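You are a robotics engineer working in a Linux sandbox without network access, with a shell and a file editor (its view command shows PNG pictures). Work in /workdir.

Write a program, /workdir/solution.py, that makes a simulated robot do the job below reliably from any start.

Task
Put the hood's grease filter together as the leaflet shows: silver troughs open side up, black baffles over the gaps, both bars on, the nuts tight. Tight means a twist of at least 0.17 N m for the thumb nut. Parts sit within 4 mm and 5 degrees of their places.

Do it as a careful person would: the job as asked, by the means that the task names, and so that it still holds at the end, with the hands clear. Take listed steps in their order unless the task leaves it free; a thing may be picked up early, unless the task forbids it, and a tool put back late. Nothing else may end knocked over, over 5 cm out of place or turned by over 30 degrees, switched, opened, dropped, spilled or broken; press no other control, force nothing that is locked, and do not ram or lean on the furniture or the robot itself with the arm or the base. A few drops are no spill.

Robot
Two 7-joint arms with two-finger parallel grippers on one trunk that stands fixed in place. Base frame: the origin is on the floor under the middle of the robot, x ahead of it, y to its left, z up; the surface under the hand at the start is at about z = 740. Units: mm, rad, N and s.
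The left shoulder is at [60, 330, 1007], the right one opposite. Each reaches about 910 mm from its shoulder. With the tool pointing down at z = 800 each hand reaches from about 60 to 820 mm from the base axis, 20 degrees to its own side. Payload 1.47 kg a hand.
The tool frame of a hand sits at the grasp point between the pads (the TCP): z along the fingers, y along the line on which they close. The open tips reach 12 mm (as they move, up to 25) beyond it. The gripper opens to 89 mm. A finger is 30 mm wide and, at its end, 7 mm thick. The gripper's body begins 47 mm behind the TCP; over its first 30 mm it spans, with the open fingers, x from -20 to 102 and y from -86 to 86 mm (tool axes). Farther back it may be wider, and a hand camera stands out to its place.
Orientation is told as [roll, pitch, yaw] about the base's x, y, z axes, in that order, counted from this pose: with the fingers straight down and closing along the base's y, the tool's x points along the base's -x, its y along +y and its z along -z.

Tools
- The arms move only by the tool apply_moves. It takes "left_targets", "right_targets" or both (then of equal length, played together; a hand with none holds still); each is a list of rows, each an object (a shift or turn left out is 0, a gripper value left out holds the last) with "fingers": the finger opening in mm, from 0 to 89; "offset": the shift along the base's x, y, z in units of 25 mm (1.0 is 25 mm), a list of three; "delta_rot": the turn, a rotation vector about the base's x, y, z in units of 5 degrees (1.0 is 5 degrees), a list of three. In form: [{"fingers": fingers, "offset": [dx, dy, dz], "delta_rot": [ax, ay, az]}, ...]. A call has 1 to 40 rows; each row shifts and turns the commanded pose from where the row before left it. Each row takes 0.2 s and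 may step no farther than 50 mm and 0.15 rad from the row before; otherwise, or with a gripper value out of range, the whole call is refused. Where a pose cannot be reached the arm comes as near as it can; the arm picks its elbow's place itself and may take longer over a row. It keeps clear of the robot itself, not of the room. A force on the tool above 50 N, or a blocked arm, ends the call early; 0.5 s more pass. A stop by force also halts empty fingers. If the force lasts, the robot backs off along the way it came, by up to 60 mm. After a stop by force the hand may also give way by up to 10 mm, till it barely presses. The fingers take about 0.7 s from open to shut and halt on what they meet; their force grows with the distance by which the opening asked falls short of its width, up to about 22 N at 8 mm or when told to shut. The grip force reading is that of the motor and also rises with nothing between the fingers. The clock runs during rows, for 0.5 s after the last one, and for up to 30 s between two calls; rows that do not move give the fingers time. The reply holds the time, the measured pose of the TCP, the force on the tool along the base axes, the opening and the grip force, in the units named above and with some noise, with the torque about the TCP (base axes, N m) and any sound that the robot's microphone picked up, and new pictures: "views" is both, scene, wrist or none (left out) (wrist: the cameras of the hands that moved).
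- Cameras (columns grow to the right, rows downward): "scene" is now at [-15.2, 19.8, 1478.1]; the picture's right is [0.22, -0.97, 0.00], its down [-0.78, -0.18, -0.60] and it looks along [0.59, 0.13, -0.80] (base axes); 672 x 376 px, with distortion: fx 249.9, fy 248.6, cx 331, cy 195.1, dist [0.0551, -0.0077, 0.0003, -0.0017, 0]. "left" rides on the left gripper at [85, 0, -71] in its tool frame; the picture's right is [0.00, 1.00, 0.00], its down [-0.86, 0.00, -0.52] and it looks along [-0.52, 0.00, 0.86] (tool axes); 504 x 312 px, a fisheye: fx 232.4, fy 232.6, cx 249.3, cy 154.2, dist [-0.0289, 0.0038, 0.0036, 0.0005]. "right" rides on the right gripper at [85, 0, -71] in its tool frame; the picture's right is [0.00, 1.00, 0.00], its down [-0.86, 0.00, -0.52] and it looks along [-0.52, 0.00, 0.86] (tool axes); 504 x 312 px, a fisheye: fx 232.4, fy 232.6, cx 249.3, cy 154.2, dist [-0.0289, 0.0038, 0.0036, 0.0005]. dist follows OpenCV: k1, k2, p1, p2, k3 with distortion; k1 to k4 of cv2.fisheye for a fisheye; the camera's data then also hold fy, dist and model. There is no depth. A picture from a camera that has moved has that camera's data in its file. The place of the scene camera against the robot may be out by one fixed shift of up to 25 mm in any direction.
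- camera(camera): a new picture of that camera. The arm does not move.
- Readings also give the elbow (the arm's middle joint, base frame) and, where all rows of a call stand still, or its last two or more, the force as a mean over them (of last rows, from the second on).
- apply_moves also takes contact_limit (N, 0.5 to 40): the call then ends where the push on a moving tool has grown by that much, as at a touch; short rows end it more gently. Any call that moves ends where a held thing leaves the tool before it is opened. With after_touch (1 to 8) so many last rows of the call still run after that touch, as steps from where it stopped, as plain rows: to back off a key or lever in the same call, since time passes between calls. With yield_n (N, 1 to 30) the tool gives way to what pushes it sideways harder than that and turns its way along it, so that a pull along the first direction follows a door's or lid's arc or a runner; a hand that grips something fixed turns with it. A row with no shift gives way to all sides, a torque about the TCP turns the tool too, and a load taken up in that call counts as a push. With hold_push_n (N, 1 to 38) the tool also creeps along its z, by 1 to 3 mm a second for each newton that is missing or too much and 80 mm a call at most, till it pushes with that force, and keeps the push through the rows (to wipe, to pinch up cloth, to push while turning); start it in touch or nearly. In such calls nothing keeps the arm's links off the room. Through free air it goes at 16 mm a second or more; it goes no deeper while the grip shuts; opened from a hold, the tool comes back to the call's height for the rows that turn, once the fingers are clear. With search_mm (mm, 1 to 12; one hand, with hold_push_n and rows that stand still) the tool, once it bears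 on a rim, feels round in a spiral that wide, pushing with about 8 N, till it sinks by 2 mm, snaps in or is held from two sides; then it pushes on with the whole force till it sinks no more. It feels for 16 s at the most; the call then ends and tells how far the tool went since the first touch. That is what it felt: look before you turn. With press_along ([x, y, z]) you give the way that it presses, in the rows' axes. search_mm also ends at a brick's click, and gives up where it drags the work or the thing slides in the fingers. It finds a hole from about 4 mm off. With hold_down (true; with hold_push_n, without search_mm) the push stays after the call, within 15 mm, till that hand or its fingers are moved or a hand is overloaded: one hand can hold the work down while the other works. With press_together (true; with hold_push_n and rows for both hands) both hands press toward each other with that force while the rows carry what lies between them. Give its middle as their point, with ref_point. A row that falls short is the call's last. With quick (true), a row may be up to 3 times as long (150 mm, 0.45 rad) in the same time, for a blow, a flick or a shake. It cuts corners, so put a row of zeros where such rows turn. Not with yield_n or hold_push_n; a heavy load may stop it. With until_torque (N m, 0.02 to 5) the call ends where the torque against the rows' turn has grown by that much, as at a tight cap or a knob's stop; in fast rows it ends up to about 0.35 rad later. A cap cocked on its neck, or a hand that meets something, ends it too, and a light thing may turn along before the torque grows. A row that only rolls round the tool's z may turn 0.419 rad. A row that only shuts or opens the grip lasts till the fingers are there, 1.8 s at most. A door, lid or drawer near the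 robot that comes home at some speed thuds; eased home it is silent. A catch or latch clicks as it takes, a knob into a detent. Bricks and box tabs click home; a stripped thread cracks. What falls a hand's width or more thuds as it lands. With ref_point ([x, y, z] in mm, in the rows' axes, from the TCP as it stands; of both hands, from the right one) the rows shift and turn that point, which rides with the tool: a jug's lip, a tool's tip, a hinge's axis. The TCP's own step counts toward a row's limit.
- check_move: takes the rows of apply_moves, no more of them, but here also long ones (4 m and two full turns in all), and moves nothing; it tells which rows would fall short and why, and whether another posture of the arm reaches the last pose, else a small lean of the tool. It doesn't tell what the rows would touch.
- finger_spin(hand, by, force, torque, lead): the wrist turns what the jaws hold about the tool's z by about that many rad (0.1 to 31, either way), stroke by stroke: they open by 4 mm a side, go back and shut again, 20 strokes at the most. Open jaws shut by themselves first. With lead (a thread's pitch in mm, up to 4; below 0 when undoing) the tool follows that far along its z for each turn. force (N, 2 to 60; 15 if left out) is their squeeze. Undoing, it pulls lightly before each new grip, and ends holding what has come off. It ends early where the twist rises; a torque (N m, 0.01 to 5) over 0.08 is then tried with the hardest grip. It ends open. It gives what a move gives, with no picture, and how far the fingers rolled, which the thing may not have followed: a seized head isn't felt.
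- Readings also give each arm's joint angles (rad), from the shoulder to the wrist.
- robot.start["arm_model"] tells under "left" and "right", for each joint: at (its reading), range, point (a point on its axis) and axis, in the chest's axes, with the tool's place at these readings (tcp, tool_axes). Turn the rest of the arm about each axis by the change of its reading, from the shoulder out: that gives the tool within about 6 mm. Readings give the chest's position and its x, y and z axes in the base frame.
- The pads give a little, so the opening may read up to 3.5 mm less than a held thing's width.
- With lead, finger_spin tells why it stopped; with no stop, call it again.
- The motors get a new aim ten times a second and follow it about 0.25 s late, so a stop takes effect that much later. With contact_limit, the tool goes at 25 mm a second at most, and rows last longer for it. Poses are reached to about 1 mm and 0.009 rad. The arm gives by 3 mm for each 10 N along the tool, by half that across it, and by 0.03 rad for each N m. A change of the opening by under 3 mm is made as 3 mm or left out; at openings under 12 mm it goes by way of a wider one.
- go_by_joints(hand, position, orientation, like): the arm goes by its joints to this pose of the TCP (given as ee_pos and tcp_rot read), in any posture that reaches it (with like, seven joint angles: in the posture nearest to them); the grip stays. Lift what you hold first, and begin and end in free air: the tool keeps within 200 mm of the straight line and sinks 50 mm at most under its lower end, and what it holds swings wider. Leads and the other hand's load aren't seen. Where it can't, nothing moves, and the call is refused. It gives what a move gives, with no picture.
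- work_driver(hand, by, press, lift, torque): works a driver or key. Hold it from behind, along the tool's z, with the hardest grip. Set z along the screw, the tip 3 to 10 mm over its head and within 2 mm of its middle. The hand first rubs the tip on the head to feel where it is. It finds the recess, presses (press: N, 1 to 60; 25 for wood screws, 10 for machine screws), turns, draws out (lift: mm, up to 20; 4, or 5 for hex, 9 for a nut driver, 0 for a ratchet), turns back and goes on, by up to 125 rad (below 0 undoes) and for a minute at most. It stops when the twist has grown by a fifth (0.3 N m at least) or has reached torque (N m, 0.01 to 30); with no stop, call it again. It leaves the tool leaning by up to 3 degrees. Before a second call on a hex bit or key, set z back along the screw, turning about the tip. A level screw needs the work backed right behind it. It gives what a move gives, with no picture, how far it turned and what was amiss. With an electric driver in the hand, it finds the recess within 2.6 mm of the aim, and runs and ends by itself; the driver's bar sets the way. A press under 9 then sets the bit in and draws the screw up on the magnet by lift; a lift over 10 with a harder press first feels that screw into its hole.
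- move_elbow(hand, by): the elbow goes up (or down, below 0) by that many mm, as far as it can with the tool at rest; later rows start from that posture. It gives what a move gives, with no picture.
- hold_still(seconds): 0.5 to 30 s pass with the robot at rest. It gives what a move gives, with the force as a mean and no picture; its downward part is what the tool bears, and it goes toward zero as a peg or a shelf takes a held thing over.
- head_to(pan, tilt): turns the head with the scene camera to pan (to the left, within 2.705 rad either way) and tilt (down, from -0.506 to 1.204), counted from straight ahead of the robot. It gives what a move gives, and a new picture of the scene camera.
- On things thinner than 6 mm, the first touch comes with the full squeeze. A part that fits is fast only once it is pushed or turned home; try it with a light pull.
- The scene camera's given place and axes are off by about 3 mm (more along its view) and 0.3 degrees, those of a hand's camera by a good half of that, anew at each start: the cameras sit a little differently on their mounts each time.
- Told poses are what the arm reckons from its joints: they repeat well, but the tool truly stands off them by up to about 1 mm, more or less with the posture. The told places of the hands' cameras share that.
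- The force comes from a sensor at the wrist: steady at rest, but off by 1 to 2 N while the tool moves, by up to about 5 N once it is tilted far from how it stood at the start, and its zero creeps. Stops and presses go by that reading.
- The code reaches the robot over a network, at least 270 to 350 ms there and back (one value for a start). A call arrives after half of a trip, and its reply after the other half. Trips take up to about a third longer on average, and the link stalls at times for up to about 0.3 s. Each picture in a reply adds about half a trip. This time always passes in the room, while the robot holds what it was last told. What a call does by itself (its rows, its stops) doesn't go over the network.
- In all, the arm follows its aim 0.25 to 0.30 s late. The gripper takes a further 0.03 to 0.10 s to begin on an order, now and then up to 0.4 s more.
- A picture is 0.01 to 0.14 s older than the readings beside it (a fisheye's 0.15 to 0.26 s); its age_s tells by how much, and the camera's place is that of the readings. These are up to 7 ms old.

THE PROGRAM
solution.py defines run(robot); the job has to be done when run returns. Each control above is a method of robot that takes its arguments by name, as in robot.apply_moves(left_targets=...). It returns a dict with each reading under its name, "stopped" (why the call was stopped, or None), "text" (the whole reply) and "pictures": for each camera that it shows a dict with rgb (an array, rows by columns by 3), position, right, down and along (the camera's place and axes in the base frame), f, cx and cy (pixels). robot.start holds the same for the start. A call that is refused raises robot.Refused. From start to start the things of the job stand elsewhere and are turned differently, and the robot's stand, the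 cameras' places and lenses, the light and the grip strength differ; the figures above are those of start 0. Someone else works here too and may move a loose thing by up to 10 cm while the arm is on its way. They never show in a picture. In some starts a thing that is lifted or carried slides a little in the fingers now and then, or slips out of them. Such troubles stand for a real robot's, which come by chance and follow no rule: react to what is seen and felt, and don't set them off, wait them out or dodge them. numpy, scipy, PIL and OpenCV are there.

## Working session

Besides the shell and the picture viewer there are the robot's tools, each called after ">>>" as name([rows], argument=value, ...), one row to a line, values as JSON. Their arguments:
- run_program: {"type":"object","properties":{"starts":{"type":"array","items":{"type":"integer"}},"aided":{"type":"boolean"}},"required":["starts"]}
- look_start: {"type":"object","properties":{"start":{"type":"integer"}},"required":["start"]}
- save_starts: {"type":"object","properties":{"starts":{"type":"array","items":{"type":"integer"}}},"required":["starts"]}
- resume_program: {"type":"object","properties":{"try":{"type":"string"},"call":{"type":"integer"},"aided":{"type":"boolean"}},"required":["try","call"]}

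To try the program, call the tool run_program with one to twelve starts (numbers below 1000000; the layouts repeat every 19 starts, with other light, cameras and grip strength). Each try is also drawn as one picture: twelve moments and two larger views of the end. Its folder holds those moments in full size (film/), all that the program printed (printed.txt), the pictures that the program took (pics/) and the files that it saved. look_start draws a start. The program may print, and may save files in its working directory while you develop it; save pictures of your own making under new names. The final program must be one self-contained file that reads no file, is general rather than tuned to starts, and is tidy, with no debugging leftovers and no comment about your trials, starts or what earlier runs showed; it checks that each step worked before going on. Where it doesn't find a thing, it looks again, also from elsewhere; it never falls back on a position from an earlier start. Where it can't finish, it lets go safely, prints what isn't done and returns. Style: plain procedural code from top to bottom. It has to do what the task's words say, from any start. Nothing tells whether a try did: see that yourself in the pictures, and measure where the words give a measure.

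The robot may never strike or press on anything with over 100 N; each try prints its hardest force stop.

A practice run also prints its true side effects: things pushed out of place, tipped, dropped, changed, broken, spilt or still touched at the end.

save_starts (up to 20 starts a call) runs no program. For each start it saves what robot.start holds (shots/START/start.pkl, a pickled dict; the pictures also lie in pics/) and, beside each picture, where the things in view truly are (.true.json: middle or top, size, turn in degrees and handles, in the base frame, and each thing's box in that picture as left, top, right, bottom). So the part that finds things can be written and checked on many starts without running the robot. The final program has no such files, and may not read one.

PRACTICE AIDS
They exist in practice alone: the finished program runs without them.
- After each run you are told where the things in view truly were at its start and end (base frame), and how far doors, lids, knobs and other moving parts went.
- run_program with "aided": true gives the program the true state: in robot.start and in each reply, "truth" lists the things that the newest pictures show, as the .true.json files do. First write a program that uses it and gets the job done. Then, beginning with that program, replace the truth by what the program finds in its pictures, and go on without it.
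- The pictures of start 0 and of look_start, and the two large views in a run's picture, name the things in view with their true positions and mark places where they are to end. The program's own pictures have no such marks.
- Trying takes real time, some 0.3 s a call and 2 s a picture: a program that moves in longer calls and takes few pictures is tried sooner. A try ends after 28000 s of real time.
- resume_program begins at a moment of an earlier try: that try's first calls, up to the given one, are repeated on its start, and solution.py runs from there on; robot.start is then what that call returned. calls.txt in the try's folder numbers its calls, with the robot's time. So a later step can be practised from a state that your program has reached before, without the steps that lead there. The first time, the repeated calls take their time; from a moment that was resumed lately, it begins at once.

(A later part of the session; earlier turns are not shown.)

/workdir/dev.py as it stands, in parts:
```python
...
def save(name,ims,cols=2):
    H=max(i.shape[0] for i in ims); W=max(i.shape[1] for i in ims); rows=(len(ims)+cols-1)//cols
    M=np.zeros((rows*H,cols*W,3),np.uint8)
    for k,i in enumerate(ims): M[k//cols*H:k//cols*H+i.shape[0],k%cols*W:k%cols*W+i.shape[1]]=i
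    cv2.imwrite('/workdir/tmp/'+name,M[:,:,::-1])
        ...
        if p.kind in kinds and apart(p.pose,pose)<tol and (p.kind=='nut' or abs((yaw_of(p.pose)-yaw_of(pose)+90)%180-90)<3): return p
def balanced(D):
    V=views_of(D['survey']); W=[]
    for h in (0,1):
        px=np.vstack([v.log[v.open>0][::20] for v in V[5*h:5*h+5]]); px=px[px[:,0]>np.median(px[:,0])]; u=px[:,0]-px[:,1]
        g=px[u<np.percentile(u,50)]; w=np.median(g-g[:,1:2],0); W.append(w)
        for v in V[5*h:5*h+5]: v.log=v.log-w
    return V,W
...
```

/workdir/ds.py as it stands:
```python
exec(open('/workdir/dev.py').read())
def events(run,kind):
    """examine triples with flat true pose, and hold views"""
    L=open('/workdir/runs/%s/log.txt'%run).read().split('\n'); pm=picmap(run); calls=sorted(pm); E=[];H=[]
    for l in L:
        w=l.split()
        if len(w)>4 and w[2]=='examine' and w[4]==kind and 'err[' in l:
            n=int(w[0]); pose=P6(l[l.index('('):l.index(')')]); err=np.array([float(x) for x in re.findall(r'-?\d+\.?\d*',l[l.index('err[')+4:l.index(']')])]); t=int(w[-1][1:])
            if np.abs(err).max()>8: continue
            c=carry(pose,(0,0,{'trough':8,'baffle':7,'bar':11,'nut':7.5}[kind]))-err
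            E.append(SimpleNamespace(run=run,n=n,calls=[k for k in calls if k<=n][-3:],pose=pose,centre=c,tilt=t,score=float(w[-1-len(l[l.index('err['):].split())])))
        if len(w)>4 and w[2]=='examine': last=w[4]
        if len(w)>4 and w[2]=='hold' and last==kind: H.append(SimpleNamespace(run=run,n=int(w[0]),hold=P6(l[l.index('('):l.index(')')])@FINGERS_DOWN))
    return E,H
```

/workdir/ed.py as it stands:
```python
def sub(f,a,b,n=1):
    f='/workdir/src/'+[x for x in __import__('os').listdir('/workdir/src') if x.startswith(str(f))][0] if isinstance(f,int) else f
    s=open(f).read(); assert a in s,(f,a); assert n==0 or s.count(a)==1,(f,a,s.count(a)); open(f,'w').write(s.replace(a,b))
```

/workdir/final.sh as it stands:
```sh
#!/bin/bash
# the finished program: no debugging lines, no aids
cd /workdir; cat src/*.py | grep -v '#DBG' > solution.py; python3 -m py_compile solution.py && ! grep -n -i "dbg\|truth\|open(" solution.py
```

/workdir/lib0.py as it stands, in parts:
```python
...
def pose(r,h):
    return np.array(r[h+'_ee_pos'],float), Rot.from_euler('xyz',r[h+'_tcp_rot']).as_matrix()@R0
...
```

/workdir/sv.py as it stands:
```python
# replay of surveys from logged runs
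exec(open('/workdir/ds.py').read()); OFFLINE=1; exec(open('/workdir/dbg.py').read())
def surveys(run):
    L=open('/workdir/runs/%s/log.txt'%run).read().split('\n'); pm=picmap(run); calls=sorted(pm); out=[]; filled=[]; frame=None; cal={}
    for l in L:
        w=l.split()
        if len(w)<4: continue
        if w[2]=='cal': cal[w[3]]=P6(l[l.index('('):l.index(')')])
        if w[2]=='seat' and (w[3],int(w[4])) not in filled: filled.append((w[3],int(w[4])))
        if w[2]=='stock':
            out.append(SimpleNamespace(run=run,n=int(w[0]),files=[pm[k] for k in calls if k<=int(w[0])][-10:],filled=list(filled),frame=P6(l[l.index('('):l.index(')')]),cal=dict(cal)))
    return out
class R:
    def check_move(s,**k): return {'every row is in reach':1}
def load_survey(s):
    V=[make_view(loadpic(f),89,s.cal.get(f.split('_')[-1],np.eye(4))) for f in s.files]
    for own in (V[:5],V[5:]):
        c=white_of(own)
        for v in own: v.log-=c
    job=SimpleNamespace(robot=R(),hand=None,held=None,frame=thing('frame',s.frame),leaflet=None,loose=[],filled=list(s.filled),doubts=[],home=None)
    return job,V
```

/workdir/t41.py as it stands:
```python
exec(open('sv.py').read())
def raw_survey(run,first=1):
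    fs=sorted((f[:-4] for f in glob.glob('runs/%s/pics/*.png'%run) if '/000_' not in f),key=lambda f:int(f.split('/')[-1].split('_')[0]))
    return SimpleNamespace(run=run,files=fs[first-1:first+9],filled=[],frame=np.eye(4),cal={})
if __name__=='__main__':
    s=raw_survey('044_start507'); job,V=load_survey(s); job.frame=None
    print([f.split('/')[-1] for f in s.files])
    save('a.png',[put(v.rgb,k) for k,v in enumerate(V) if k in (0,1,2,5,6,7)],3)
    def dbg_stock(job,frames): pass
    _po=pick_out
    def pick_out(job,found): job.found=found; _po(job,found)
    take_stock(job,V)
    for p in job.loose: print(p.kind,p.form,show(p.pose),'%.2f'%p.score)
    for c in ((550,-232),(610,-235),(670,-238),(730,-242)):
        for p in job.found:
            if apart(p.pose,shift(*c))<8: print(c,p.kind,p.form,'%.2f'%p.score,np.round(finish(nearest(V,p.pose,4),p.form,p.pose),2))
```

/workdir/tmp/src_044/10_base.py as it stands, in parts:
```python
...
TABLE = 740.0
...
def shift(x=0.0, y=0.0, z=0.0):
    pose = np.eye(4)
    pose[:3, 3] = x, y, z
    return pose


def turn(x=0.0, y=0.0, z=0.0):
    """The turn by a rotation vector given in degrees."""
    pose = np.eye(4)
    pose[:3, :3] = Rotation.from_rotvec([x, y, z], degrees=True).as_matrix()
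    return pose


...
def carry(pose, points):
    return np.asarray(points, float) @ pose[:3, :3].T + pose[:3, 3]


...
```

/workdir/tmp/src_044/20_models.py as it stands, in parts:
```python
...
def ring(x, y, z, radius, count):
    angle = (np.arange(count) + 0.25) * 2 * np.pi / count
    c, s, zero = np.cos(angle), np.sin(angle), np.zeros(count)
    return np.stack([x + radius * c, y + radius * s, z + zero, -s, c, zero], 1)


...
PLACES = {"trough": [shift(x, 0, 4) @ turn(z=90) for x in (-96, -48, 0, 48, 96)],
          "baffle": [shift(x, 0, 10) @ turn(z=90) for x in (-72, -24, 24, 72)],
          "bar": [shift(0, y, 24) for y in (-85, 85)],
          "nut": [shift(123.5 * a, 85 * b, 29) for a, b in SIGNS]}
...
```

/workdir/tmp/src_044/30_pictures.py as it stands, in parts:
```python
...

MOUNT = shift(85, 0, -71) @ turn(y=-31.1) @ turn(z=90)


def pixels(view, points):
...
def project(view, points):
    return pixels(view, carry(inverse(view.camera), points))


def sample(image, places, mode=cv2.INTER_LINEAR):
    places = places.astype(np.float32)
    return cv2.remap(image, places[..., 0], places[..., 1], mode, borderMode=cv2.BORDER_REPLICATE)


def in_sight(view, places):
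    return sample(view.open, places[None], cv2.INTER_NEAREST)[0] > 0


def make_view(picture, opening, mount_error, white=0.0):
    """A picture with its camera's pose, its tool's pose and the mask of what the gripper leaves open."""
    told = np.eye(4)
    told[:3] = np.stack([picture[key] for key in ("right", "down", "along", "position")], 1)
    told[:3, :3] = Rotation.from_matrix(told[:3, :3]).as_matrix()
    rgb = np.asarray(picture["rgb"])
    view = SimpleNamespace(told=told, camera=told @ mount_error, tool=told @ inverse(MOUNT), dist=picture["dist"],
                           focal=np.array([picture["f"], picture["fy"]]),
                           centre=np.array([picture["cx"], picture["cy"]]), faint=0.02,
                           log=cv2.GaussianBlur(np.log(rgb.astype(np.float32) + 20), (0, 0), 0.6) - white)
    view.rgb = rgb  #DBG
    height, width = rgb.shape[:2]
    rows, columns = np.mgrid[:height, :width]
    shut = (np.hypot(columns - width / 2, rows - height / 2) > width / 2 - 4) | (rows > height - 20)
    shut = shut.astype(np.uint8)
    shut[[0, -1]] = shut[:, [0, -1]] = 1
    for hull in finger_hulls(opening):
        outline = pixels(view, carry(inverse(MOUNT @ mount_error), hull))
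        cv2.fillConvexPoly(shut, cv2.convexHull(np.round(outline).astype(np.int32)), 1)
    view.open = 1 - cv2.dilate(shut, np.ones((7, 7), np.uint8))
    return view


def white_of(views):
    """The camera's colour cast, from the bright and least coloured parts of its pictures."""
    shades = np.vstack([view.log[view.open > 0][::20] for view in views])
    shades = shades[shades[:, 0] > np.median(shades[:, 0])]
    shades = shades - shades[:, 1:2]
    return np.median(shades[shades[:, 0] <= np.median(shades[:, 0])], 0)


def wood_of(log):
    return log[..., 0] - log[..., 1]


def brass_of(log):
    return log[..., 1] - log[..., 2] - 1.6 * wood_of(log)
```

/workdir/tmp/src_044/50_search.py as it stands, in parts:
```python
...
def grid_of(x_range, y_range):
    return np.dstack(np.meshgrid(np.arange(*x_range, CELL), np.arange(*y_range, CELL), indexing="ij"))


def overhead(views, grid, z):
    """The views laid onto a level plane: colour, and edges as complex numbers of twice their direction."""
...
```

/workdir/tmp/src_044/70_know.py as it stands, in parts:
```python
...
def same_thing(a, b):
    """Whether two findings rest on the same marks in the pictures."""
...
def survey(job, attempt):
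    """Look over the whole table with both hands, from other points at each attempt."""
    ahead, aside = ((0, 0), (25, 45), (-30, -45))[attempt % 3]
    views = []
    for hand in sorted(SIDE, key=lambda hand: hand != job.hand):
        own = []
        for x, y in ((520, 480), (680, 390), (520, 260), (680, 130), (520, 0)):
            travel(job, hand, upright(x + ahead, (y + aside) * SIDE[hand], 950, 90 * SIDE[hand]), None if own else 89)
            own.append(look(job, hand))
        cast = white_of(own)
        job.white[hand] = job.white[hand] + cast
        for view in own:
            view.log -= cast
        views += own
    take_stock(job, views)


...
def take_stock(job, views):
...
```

```bash
cd /workdir; python3 - <<'E'
from ed import sub
sub(30,'''def make_view(picture, opening, mount_error, white=0.0):
''','''def balanced(rgb, white):
    """The logarithms of the colours without the camera's cast. An overexposed colour is as bright as the next one."""
    log = np.log(rgb.astype(np.float32) + 20) - white
    for colour in (1, 0):
        over = rgb[..., colour] > OVEREXPOSED
        log[over, colour] = log[over, colour:colour + 2].max(1)
    return cv2.GaussianBlur(log.astype(np.float32), (0, 0), 0.6)


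def make_view(picture, opening, mount_error, white=0.0):
''')
sub(30,'''                           centre=np.array([picture["cx"], picture["cy"]]), faint=0.02,
                           log=cv2.GaussianBlur(np.log(rgb.astype(np.float32) + 20), (0, 0), 0.6) - white)
    view.rgb = rgb  #DBG
''','''                           centre=np.array([picture["cx"], picture["cy"]]), faint=0.02,
                           rgb=rgb, log=balanced(rgb, white))
''')
sub(30,'''    """The camera's colour cast, from the bright and least coloured parts of its pictures."""
    shades = np.vstack([view.log[view.open > 0][::20] for view in views])
''','''    """The camera's colour cast, from the bright and least coloured parts of its pictures."""
    shades = np.vstack([cv2.GaussianBlur(view.rgb, (0, 0), 0.6)[view.open > 0][::20] for view in views])
    shades = np.log(shades[shades.max(1) < OVEREXPOSED] + 20.0)
''')
sub(30,'''MOUNT = shift(85, 0, -71) @ turn(y=-31.1) @ turn(z=90)
''','''MOUNT = shift(85, 0, -71) @ turn(y=-31.1) @ turn(z=90)
OVEREXPOSED = 249
''')
sub(70,'''        cast = white_of(own)
        job.white[hand] = job.white[hand] + cast
        for view in own:
            view.log -= cast
''','''        job.white[hand] = white_of(own)
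        for view in own:
            view.log = balanced(view.rgb, job.white[hand])
''')
s=open('sv.py').read().replace("v.log-=c","v.log=balanced(v.rgb,c)"); open('sv.py','w').write(s)
s=open('dev.py').read().replace("def balanced(D)","def balanced_old(D)"); open('dev.py','w').write(s)
E
cat > t44.py <<'E'
exec(open('t41.py').read().split("if __name__")[0])
def dbg_stock(job,frames): pass
_po=pick_out
def pick_out(job,found): job.found=found; _po(job,found)
_lp=loadpic
GAIN=1
def loadpic(f):
    p=_lp(f); g=GAIN if 'right' in f or BOTH else 1
    p['rgb']=np.clip(p['rgb']*float(g)+(np.random.default_rng(0).normal(size=p['rgb'].shape)*3 if g<1 else 0),0,255).astype(np.uint8); return p
ims=[]
for a in sys.argv[1:]:
    run,g=a.split(':'); GAIN=float(g); BOTH='507' not in run
    job,V=load_survey(raw_survey(run)); job.frame=None; take_stock(job,V)
    print(a,'boards',[tuple((b.boxes[0,1,:2]*2).round().astype(int).tolist()) for b in job.boards],'leaflet %.2f'%job.leaflet.score)
    for k in PLACES:
        F=[p for p in job.found if p.kind==k and not any(same_thing(p,o) for o in job.loose)]
        print('   ',k,' '.join('(%d,%d,%d|%.2f)'%(*p.pose[:3,3],p.score) for p in job.loose if p.kind==k),'next %.2f'%max([p.score for p in F],default=0))
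    m=overhead(V,grid_of((150,1000),(-680,760)),TABLE+5)
    ims.append(np.dstack([np.clip(wood_of(m.log)/0.3,0,1),np.clip(brass_of(m.log)/0.2,0,1),job.bare.mask*0.5])[::-1,::-1]*255)
save('a.png',[i.astype(np.uint8) for i in ims],2)
E
python3 t44.py 044_start507:1 044_start507:1.12 029_start103:1.25 029_start101:0.7
```

```text
044_start507:1 boards [(522, 100), (250, 313), (272, 322)] leaflet 0.94
    trough (545,273,750|0.87) (666,269,747|0.86) (484,274,748|0.85) (725,268,748|0.80) (610,271,745|0.80) next 0.61
    baffle (729,-240,745|1.09) (668,-236,746|1.07) (608,-233,746|1.05) (549,-229,747|1.03) next 0.00
    bar (605,-372,746|1.00) (613,409,749|0.92) next 0.00
    nut (500,-296,744|0.90) (460,-198,744|0.90) (456,-124,744|0.90) (784,-200,744|0.90) next 0.00
044_start507:1.12 boards [(194, 100), (161, 163), (272, 322)] leaflet 0.94
    trough (545,273,750|0.87) (666,269,747|0.86) (484,274,748|0.85) (725,268,748|0.80) (610,271,745|0.80) next 0.62
    baffle (729,-240,745|1.09) (668,-236,746|1.07) (608,-233,746|1.06) (549,-229,747|1.03) next 0.00
    bar (605,-372,746|1.00) (613,409,749|0.92) next 0.36
    nut (458,-196,744|0.90) (502,-294,753|0.90) (456,-124,744|0.90) (782,-200,744|0.90) next 0.90
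029_start103:1.25 boards [(272, 326), (268, 326), (96, 792)] leaflet 0.94
    trough (626,317,747|0.98) (687,317,747|0.96) (457,330,741|0.90) (551,287,749|0.83) (768,267,746|0.67) next 0.69
    baffle (684,-235,749|1.15) (624,-235,750|1.13) (564,-234,748|1.11) (745,-235,749|1.09) next 0.00
    bar (629,-373,750|1.05) (630,454,748|0.96) next 0.00
    nut (462,-292,744|0.90) (510,-146,762|0.90) (466,-122,744|0.90) (478,-230,753|0.90) next 0.00
029_start101:0.7 boards [(318, 270), (98, 790)] leaflet 0.97
    trough (489,310,745|0.87) (549,313,745|0.82) (670,320,743|0.79) (609,317,742|0.72) (730,323,744|0.70) next 0.54
    baffle (550,-233,749|1.01) (610,-229,749|0.94) (730,-219,748|0.93) (669,-224,749|0.93) next 0.00
    bar (626,-366,749|1.00) (607,455,745|0.83) next 0.00
    nut (456,-206,744|0.50) (442,-268,753|0.50) (460,-134,753|0.45) (456,-326,744|0.38) next 0.00
```

View /workdir/tmp/a.png

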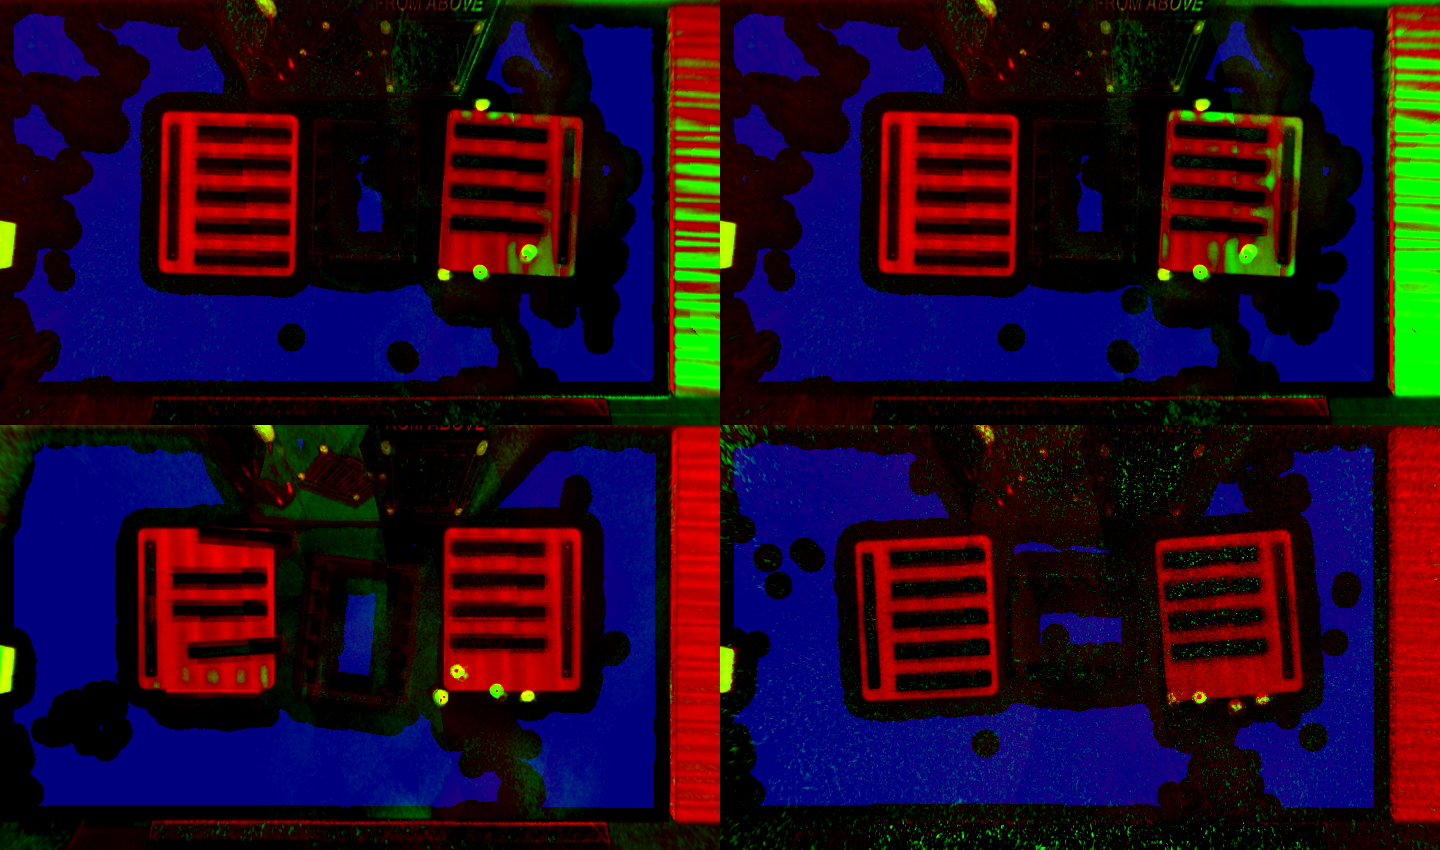

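```bash
cd /workdir; cat > t45.py <<'E'
exec(open('t41.py').read().split("if __name__")[0])
def dbg_stock(job,frames): pass
def long_parts(v,m): return []
for run in ['044_start507','029_start101','044_start500','044_start503','044_start508','044_start510','030_start117']:
    job,V=load_survey(raw_survey(run)); job.frame=None; take_stock(job,V)
    N=[];W=[]
    for v in V[5:]:
        for p in job.loose:
            pts=carry(p.pose,ring(0,0,12,7,12)[:,:3]); u=project(v,pts); k=in_sight(v,u); N.append(sample(v.log,u[None])[0][k])
        b=min((b for b in job.boards if abs(b.pose[1,3])<500),key=lambda b:b.pose[1,3]); pts=carry(b.pose,np.mgrid[-120:120:6,-120:120:6,8:9].reshape(3,-1).T); u=project(v,pts); k=in_sight(v,u); c=sample(v.log,u[None])[0][k]; W.append(c[(c[:,1]-c[:,2]>0.1)&(c[:,1]-c[:,2]<0.4)])
    for n,X in (('nut',np.vstack(N)),('wood',np.vstack(W))):
        print(run,n,'RG',np.percentile(X[:,0]-X[:,1],(10,50,90)).round(2),'GB',np.percentile(X[:,1]-X[:,2],(10,50,90)).round(2))
E
python3 t45.py
```

```text
044_start507 nut RG [-0.    0.22  0.28] GB [0.41 0.76 0.91]
044_start507 wood RG [0.12 0.18 0.22] GB [0.14 0.22 0.29]
029_start101 nut RG [0.08 0.21 0.29] GB [0.19 0.53 0.7 ]
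029_start101 wood RG [0.15 0.2  0.23] GB [0.13 0.2  0.27]
044_start500 nut RG [0.09 0.22 0.29] GB [0.3  0.68 0.83]
044_start500 wood RG [0.15 0.21 0.24] GB [0.13 0.22 0.29]
044_start503 nut RG [-0.    0.21  0.31] GB [0.2  0.69 0.9 ]
044_start503 wood RG [0.15 0.21 0.24] GB [0.14 0.23 0.3 ]
044_start508 nut RG [0.14 0.22 0.29] GB [0.36 0.68 0.82]
044_start508 wood RG [0.16 0.21 0.25] GB [0.15 0.24 0.3 ]
044_start510 nut RG [0.19 0.22 0.26] GB [0.51 0.68 0.81]
044_start510 wood RG [0.15 0.2  0.23] GB [0.13 0.2  0.28]
030_start117 nut RG [0.21 0.26 0.28] GB [0.56 0.82 0.91]
030_start117 wood RG [0.16 0.21 0.25] GB [0.15 0.24 0.32]
```

```bash
cd /workdir; python3 - <<'E'
from ed import sub
sub(30,'''    """The logarithms of the colours without the camera's cast. An overexposed colour is as bright as the next one."""
    log = np.log(rgb.astype(np.float32) + 20) - white
    for colour in (1, 0):
        over = rgb[..., colour] > OVEREXPOSED
        log[over, colour] = log[over, colour:colour + 2].max(1)
    return cv2.GaussianBlur(log.astype(np.float32), (0, 0), 0.6)
''','''    """The logarithms of the colours without the camera's cast.

    Overexposed colours are filled in from the others: grey stays grey, and yellowish things are as red as wood."""
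    red, green, blue = np.moveaxis(np.log(rgb + 20.0) - white, -1, 0)
    warmth = np.clip(green - blue, 0, 0.2) * np.clip((255.0 - rgb[..., 1]) / 50, 0, 1)
    green = np.where(rgb[..., 1] > OVEREXPOSED, np.maximum(green, blue), green)
    red = np.where(rgb[..., 0] > OVEREXPOSED, np.maximum(red, green + warmth), red)
    return cv2.GaussianBlur(np.dstack([red, green, blue]).astype(np.float32), (0, 0), 0.6)
''')
E
python3 t44.py 044_start507:1 044_start507:1.15 029_start103:1.3 029_start101:1
```

```text
044_start507:1 boards [(272, 322), (270, 318), (100, 790)] leaflet 0.94
    trough (545,273,750|0.87) (666,269,747|0.86) (484,274,748|0.85) (725,268,748|0.80) (610,271,745|0.80) next 0.61
    baffle (729,-240,745|1.09) (668,-236,746|1.07) (608,-233,746|1.06) (548,-229,747|1.04) next 0.00
    bar (605,-372,746|1.00) (613,409,749|0.92) next 0.00
    nut (456,-124,744|0.90) (500,-296,744|0.90) (460,-198,744|0.90) (784,-200,744|0.90) next 0.45
044_start507:1.15 boards [(272, 322), (271, 319), (100, 790)] leaflet 0.94
    trough (545,273,750|0.87) (666,269,747|0.86) (484,274,748|0.85) (725,268,748|0.80) (610,271,745|0.80) next 0.62
    baffle (729,-240,745|1.09) (668,-236,746|1.07) (608,-233,746|1.06) (549,-229,747|1.04) next 0.00
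    bar (606,-372,746|1.00) (613,409,749|0.92) next 0.00
    nut (500,-298,744|0.90) (456,-124,744|0.90) (460,-198,744|0.90) (782,-200,744|0.90) next 0.40
029_start103:1.3 boards [(272, 326), (326, 268), (96, 792)] leaflet 0.94
    trough (626,317,747|0.98) (687,317,747|0.97) (456,330,741|0.91) (551,287,749|0.83) (768,267,746|0.68) next 0.71
    baffle (684,-235,749|1.15) (624,-235,750|1.13) (564,-234,748|1.11) (745,-235,749|1.09) next 0.00
    bar (629,-373,750|1.05) (630,454,748|0.96) next 0.00
    nut (462,-292,744|0.90) (466,-122,744|0.90) (510,-146,762|0.90) (478,-228,753|0.57) next 0.35
029_start101:1 boards [(327, 271), (319, 271), (100, 790)] leaflet 0.97
    trough (489,310,745|0.90) (670,320,743|0.84) (549,313,746|0.84) (609,317,744|0.78) (730,323,744|0.75) next 0.55
    baffle (550,-233,748|1.09) (610,-229,748|1.07) (669,-224,749|1.05) (730,-219,748|1.01) next 0.00
    bar (626,-366,749|1.04) (607,455,745|0.88) next 0.00
    nut (456,-324,744|0.80) (460,-134,753|0.78) (456,-206,744|0.73) (444,-268,753|0.69) next 0.00
```

View /workdir/tmp/a.png

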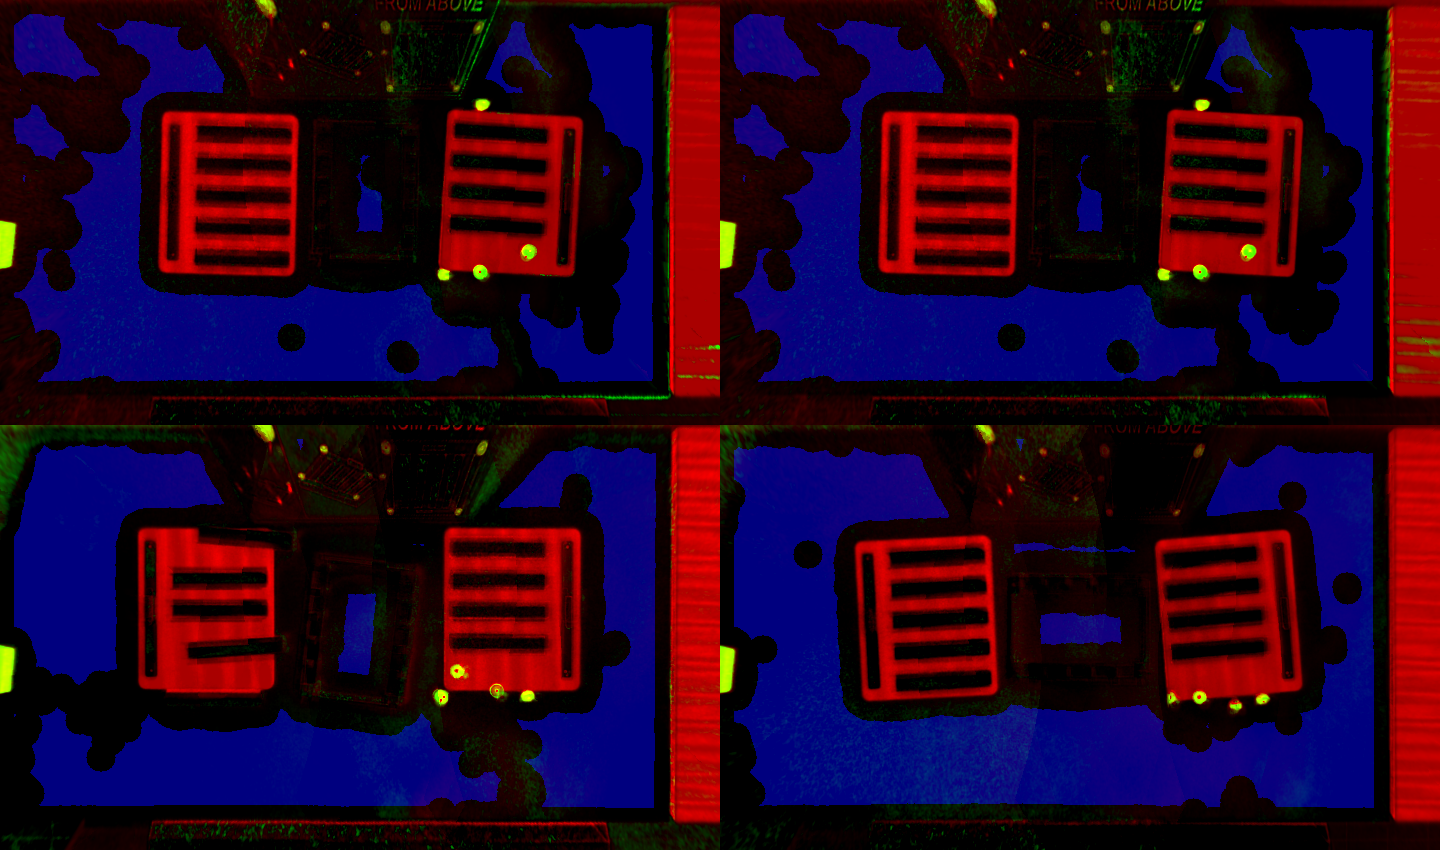

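```bash
cd /workdir; ./final.sh; awk 'length>120{print FNR": "length}' solution.py; md5sum solution.py; rm -rf tmp/src_045; cp -r src tmp/src_045; cp solution.py tmp/solution_045.py
```

```text
9c3e2fd289f8782cc125dc7687b80f6b  solution.py
```

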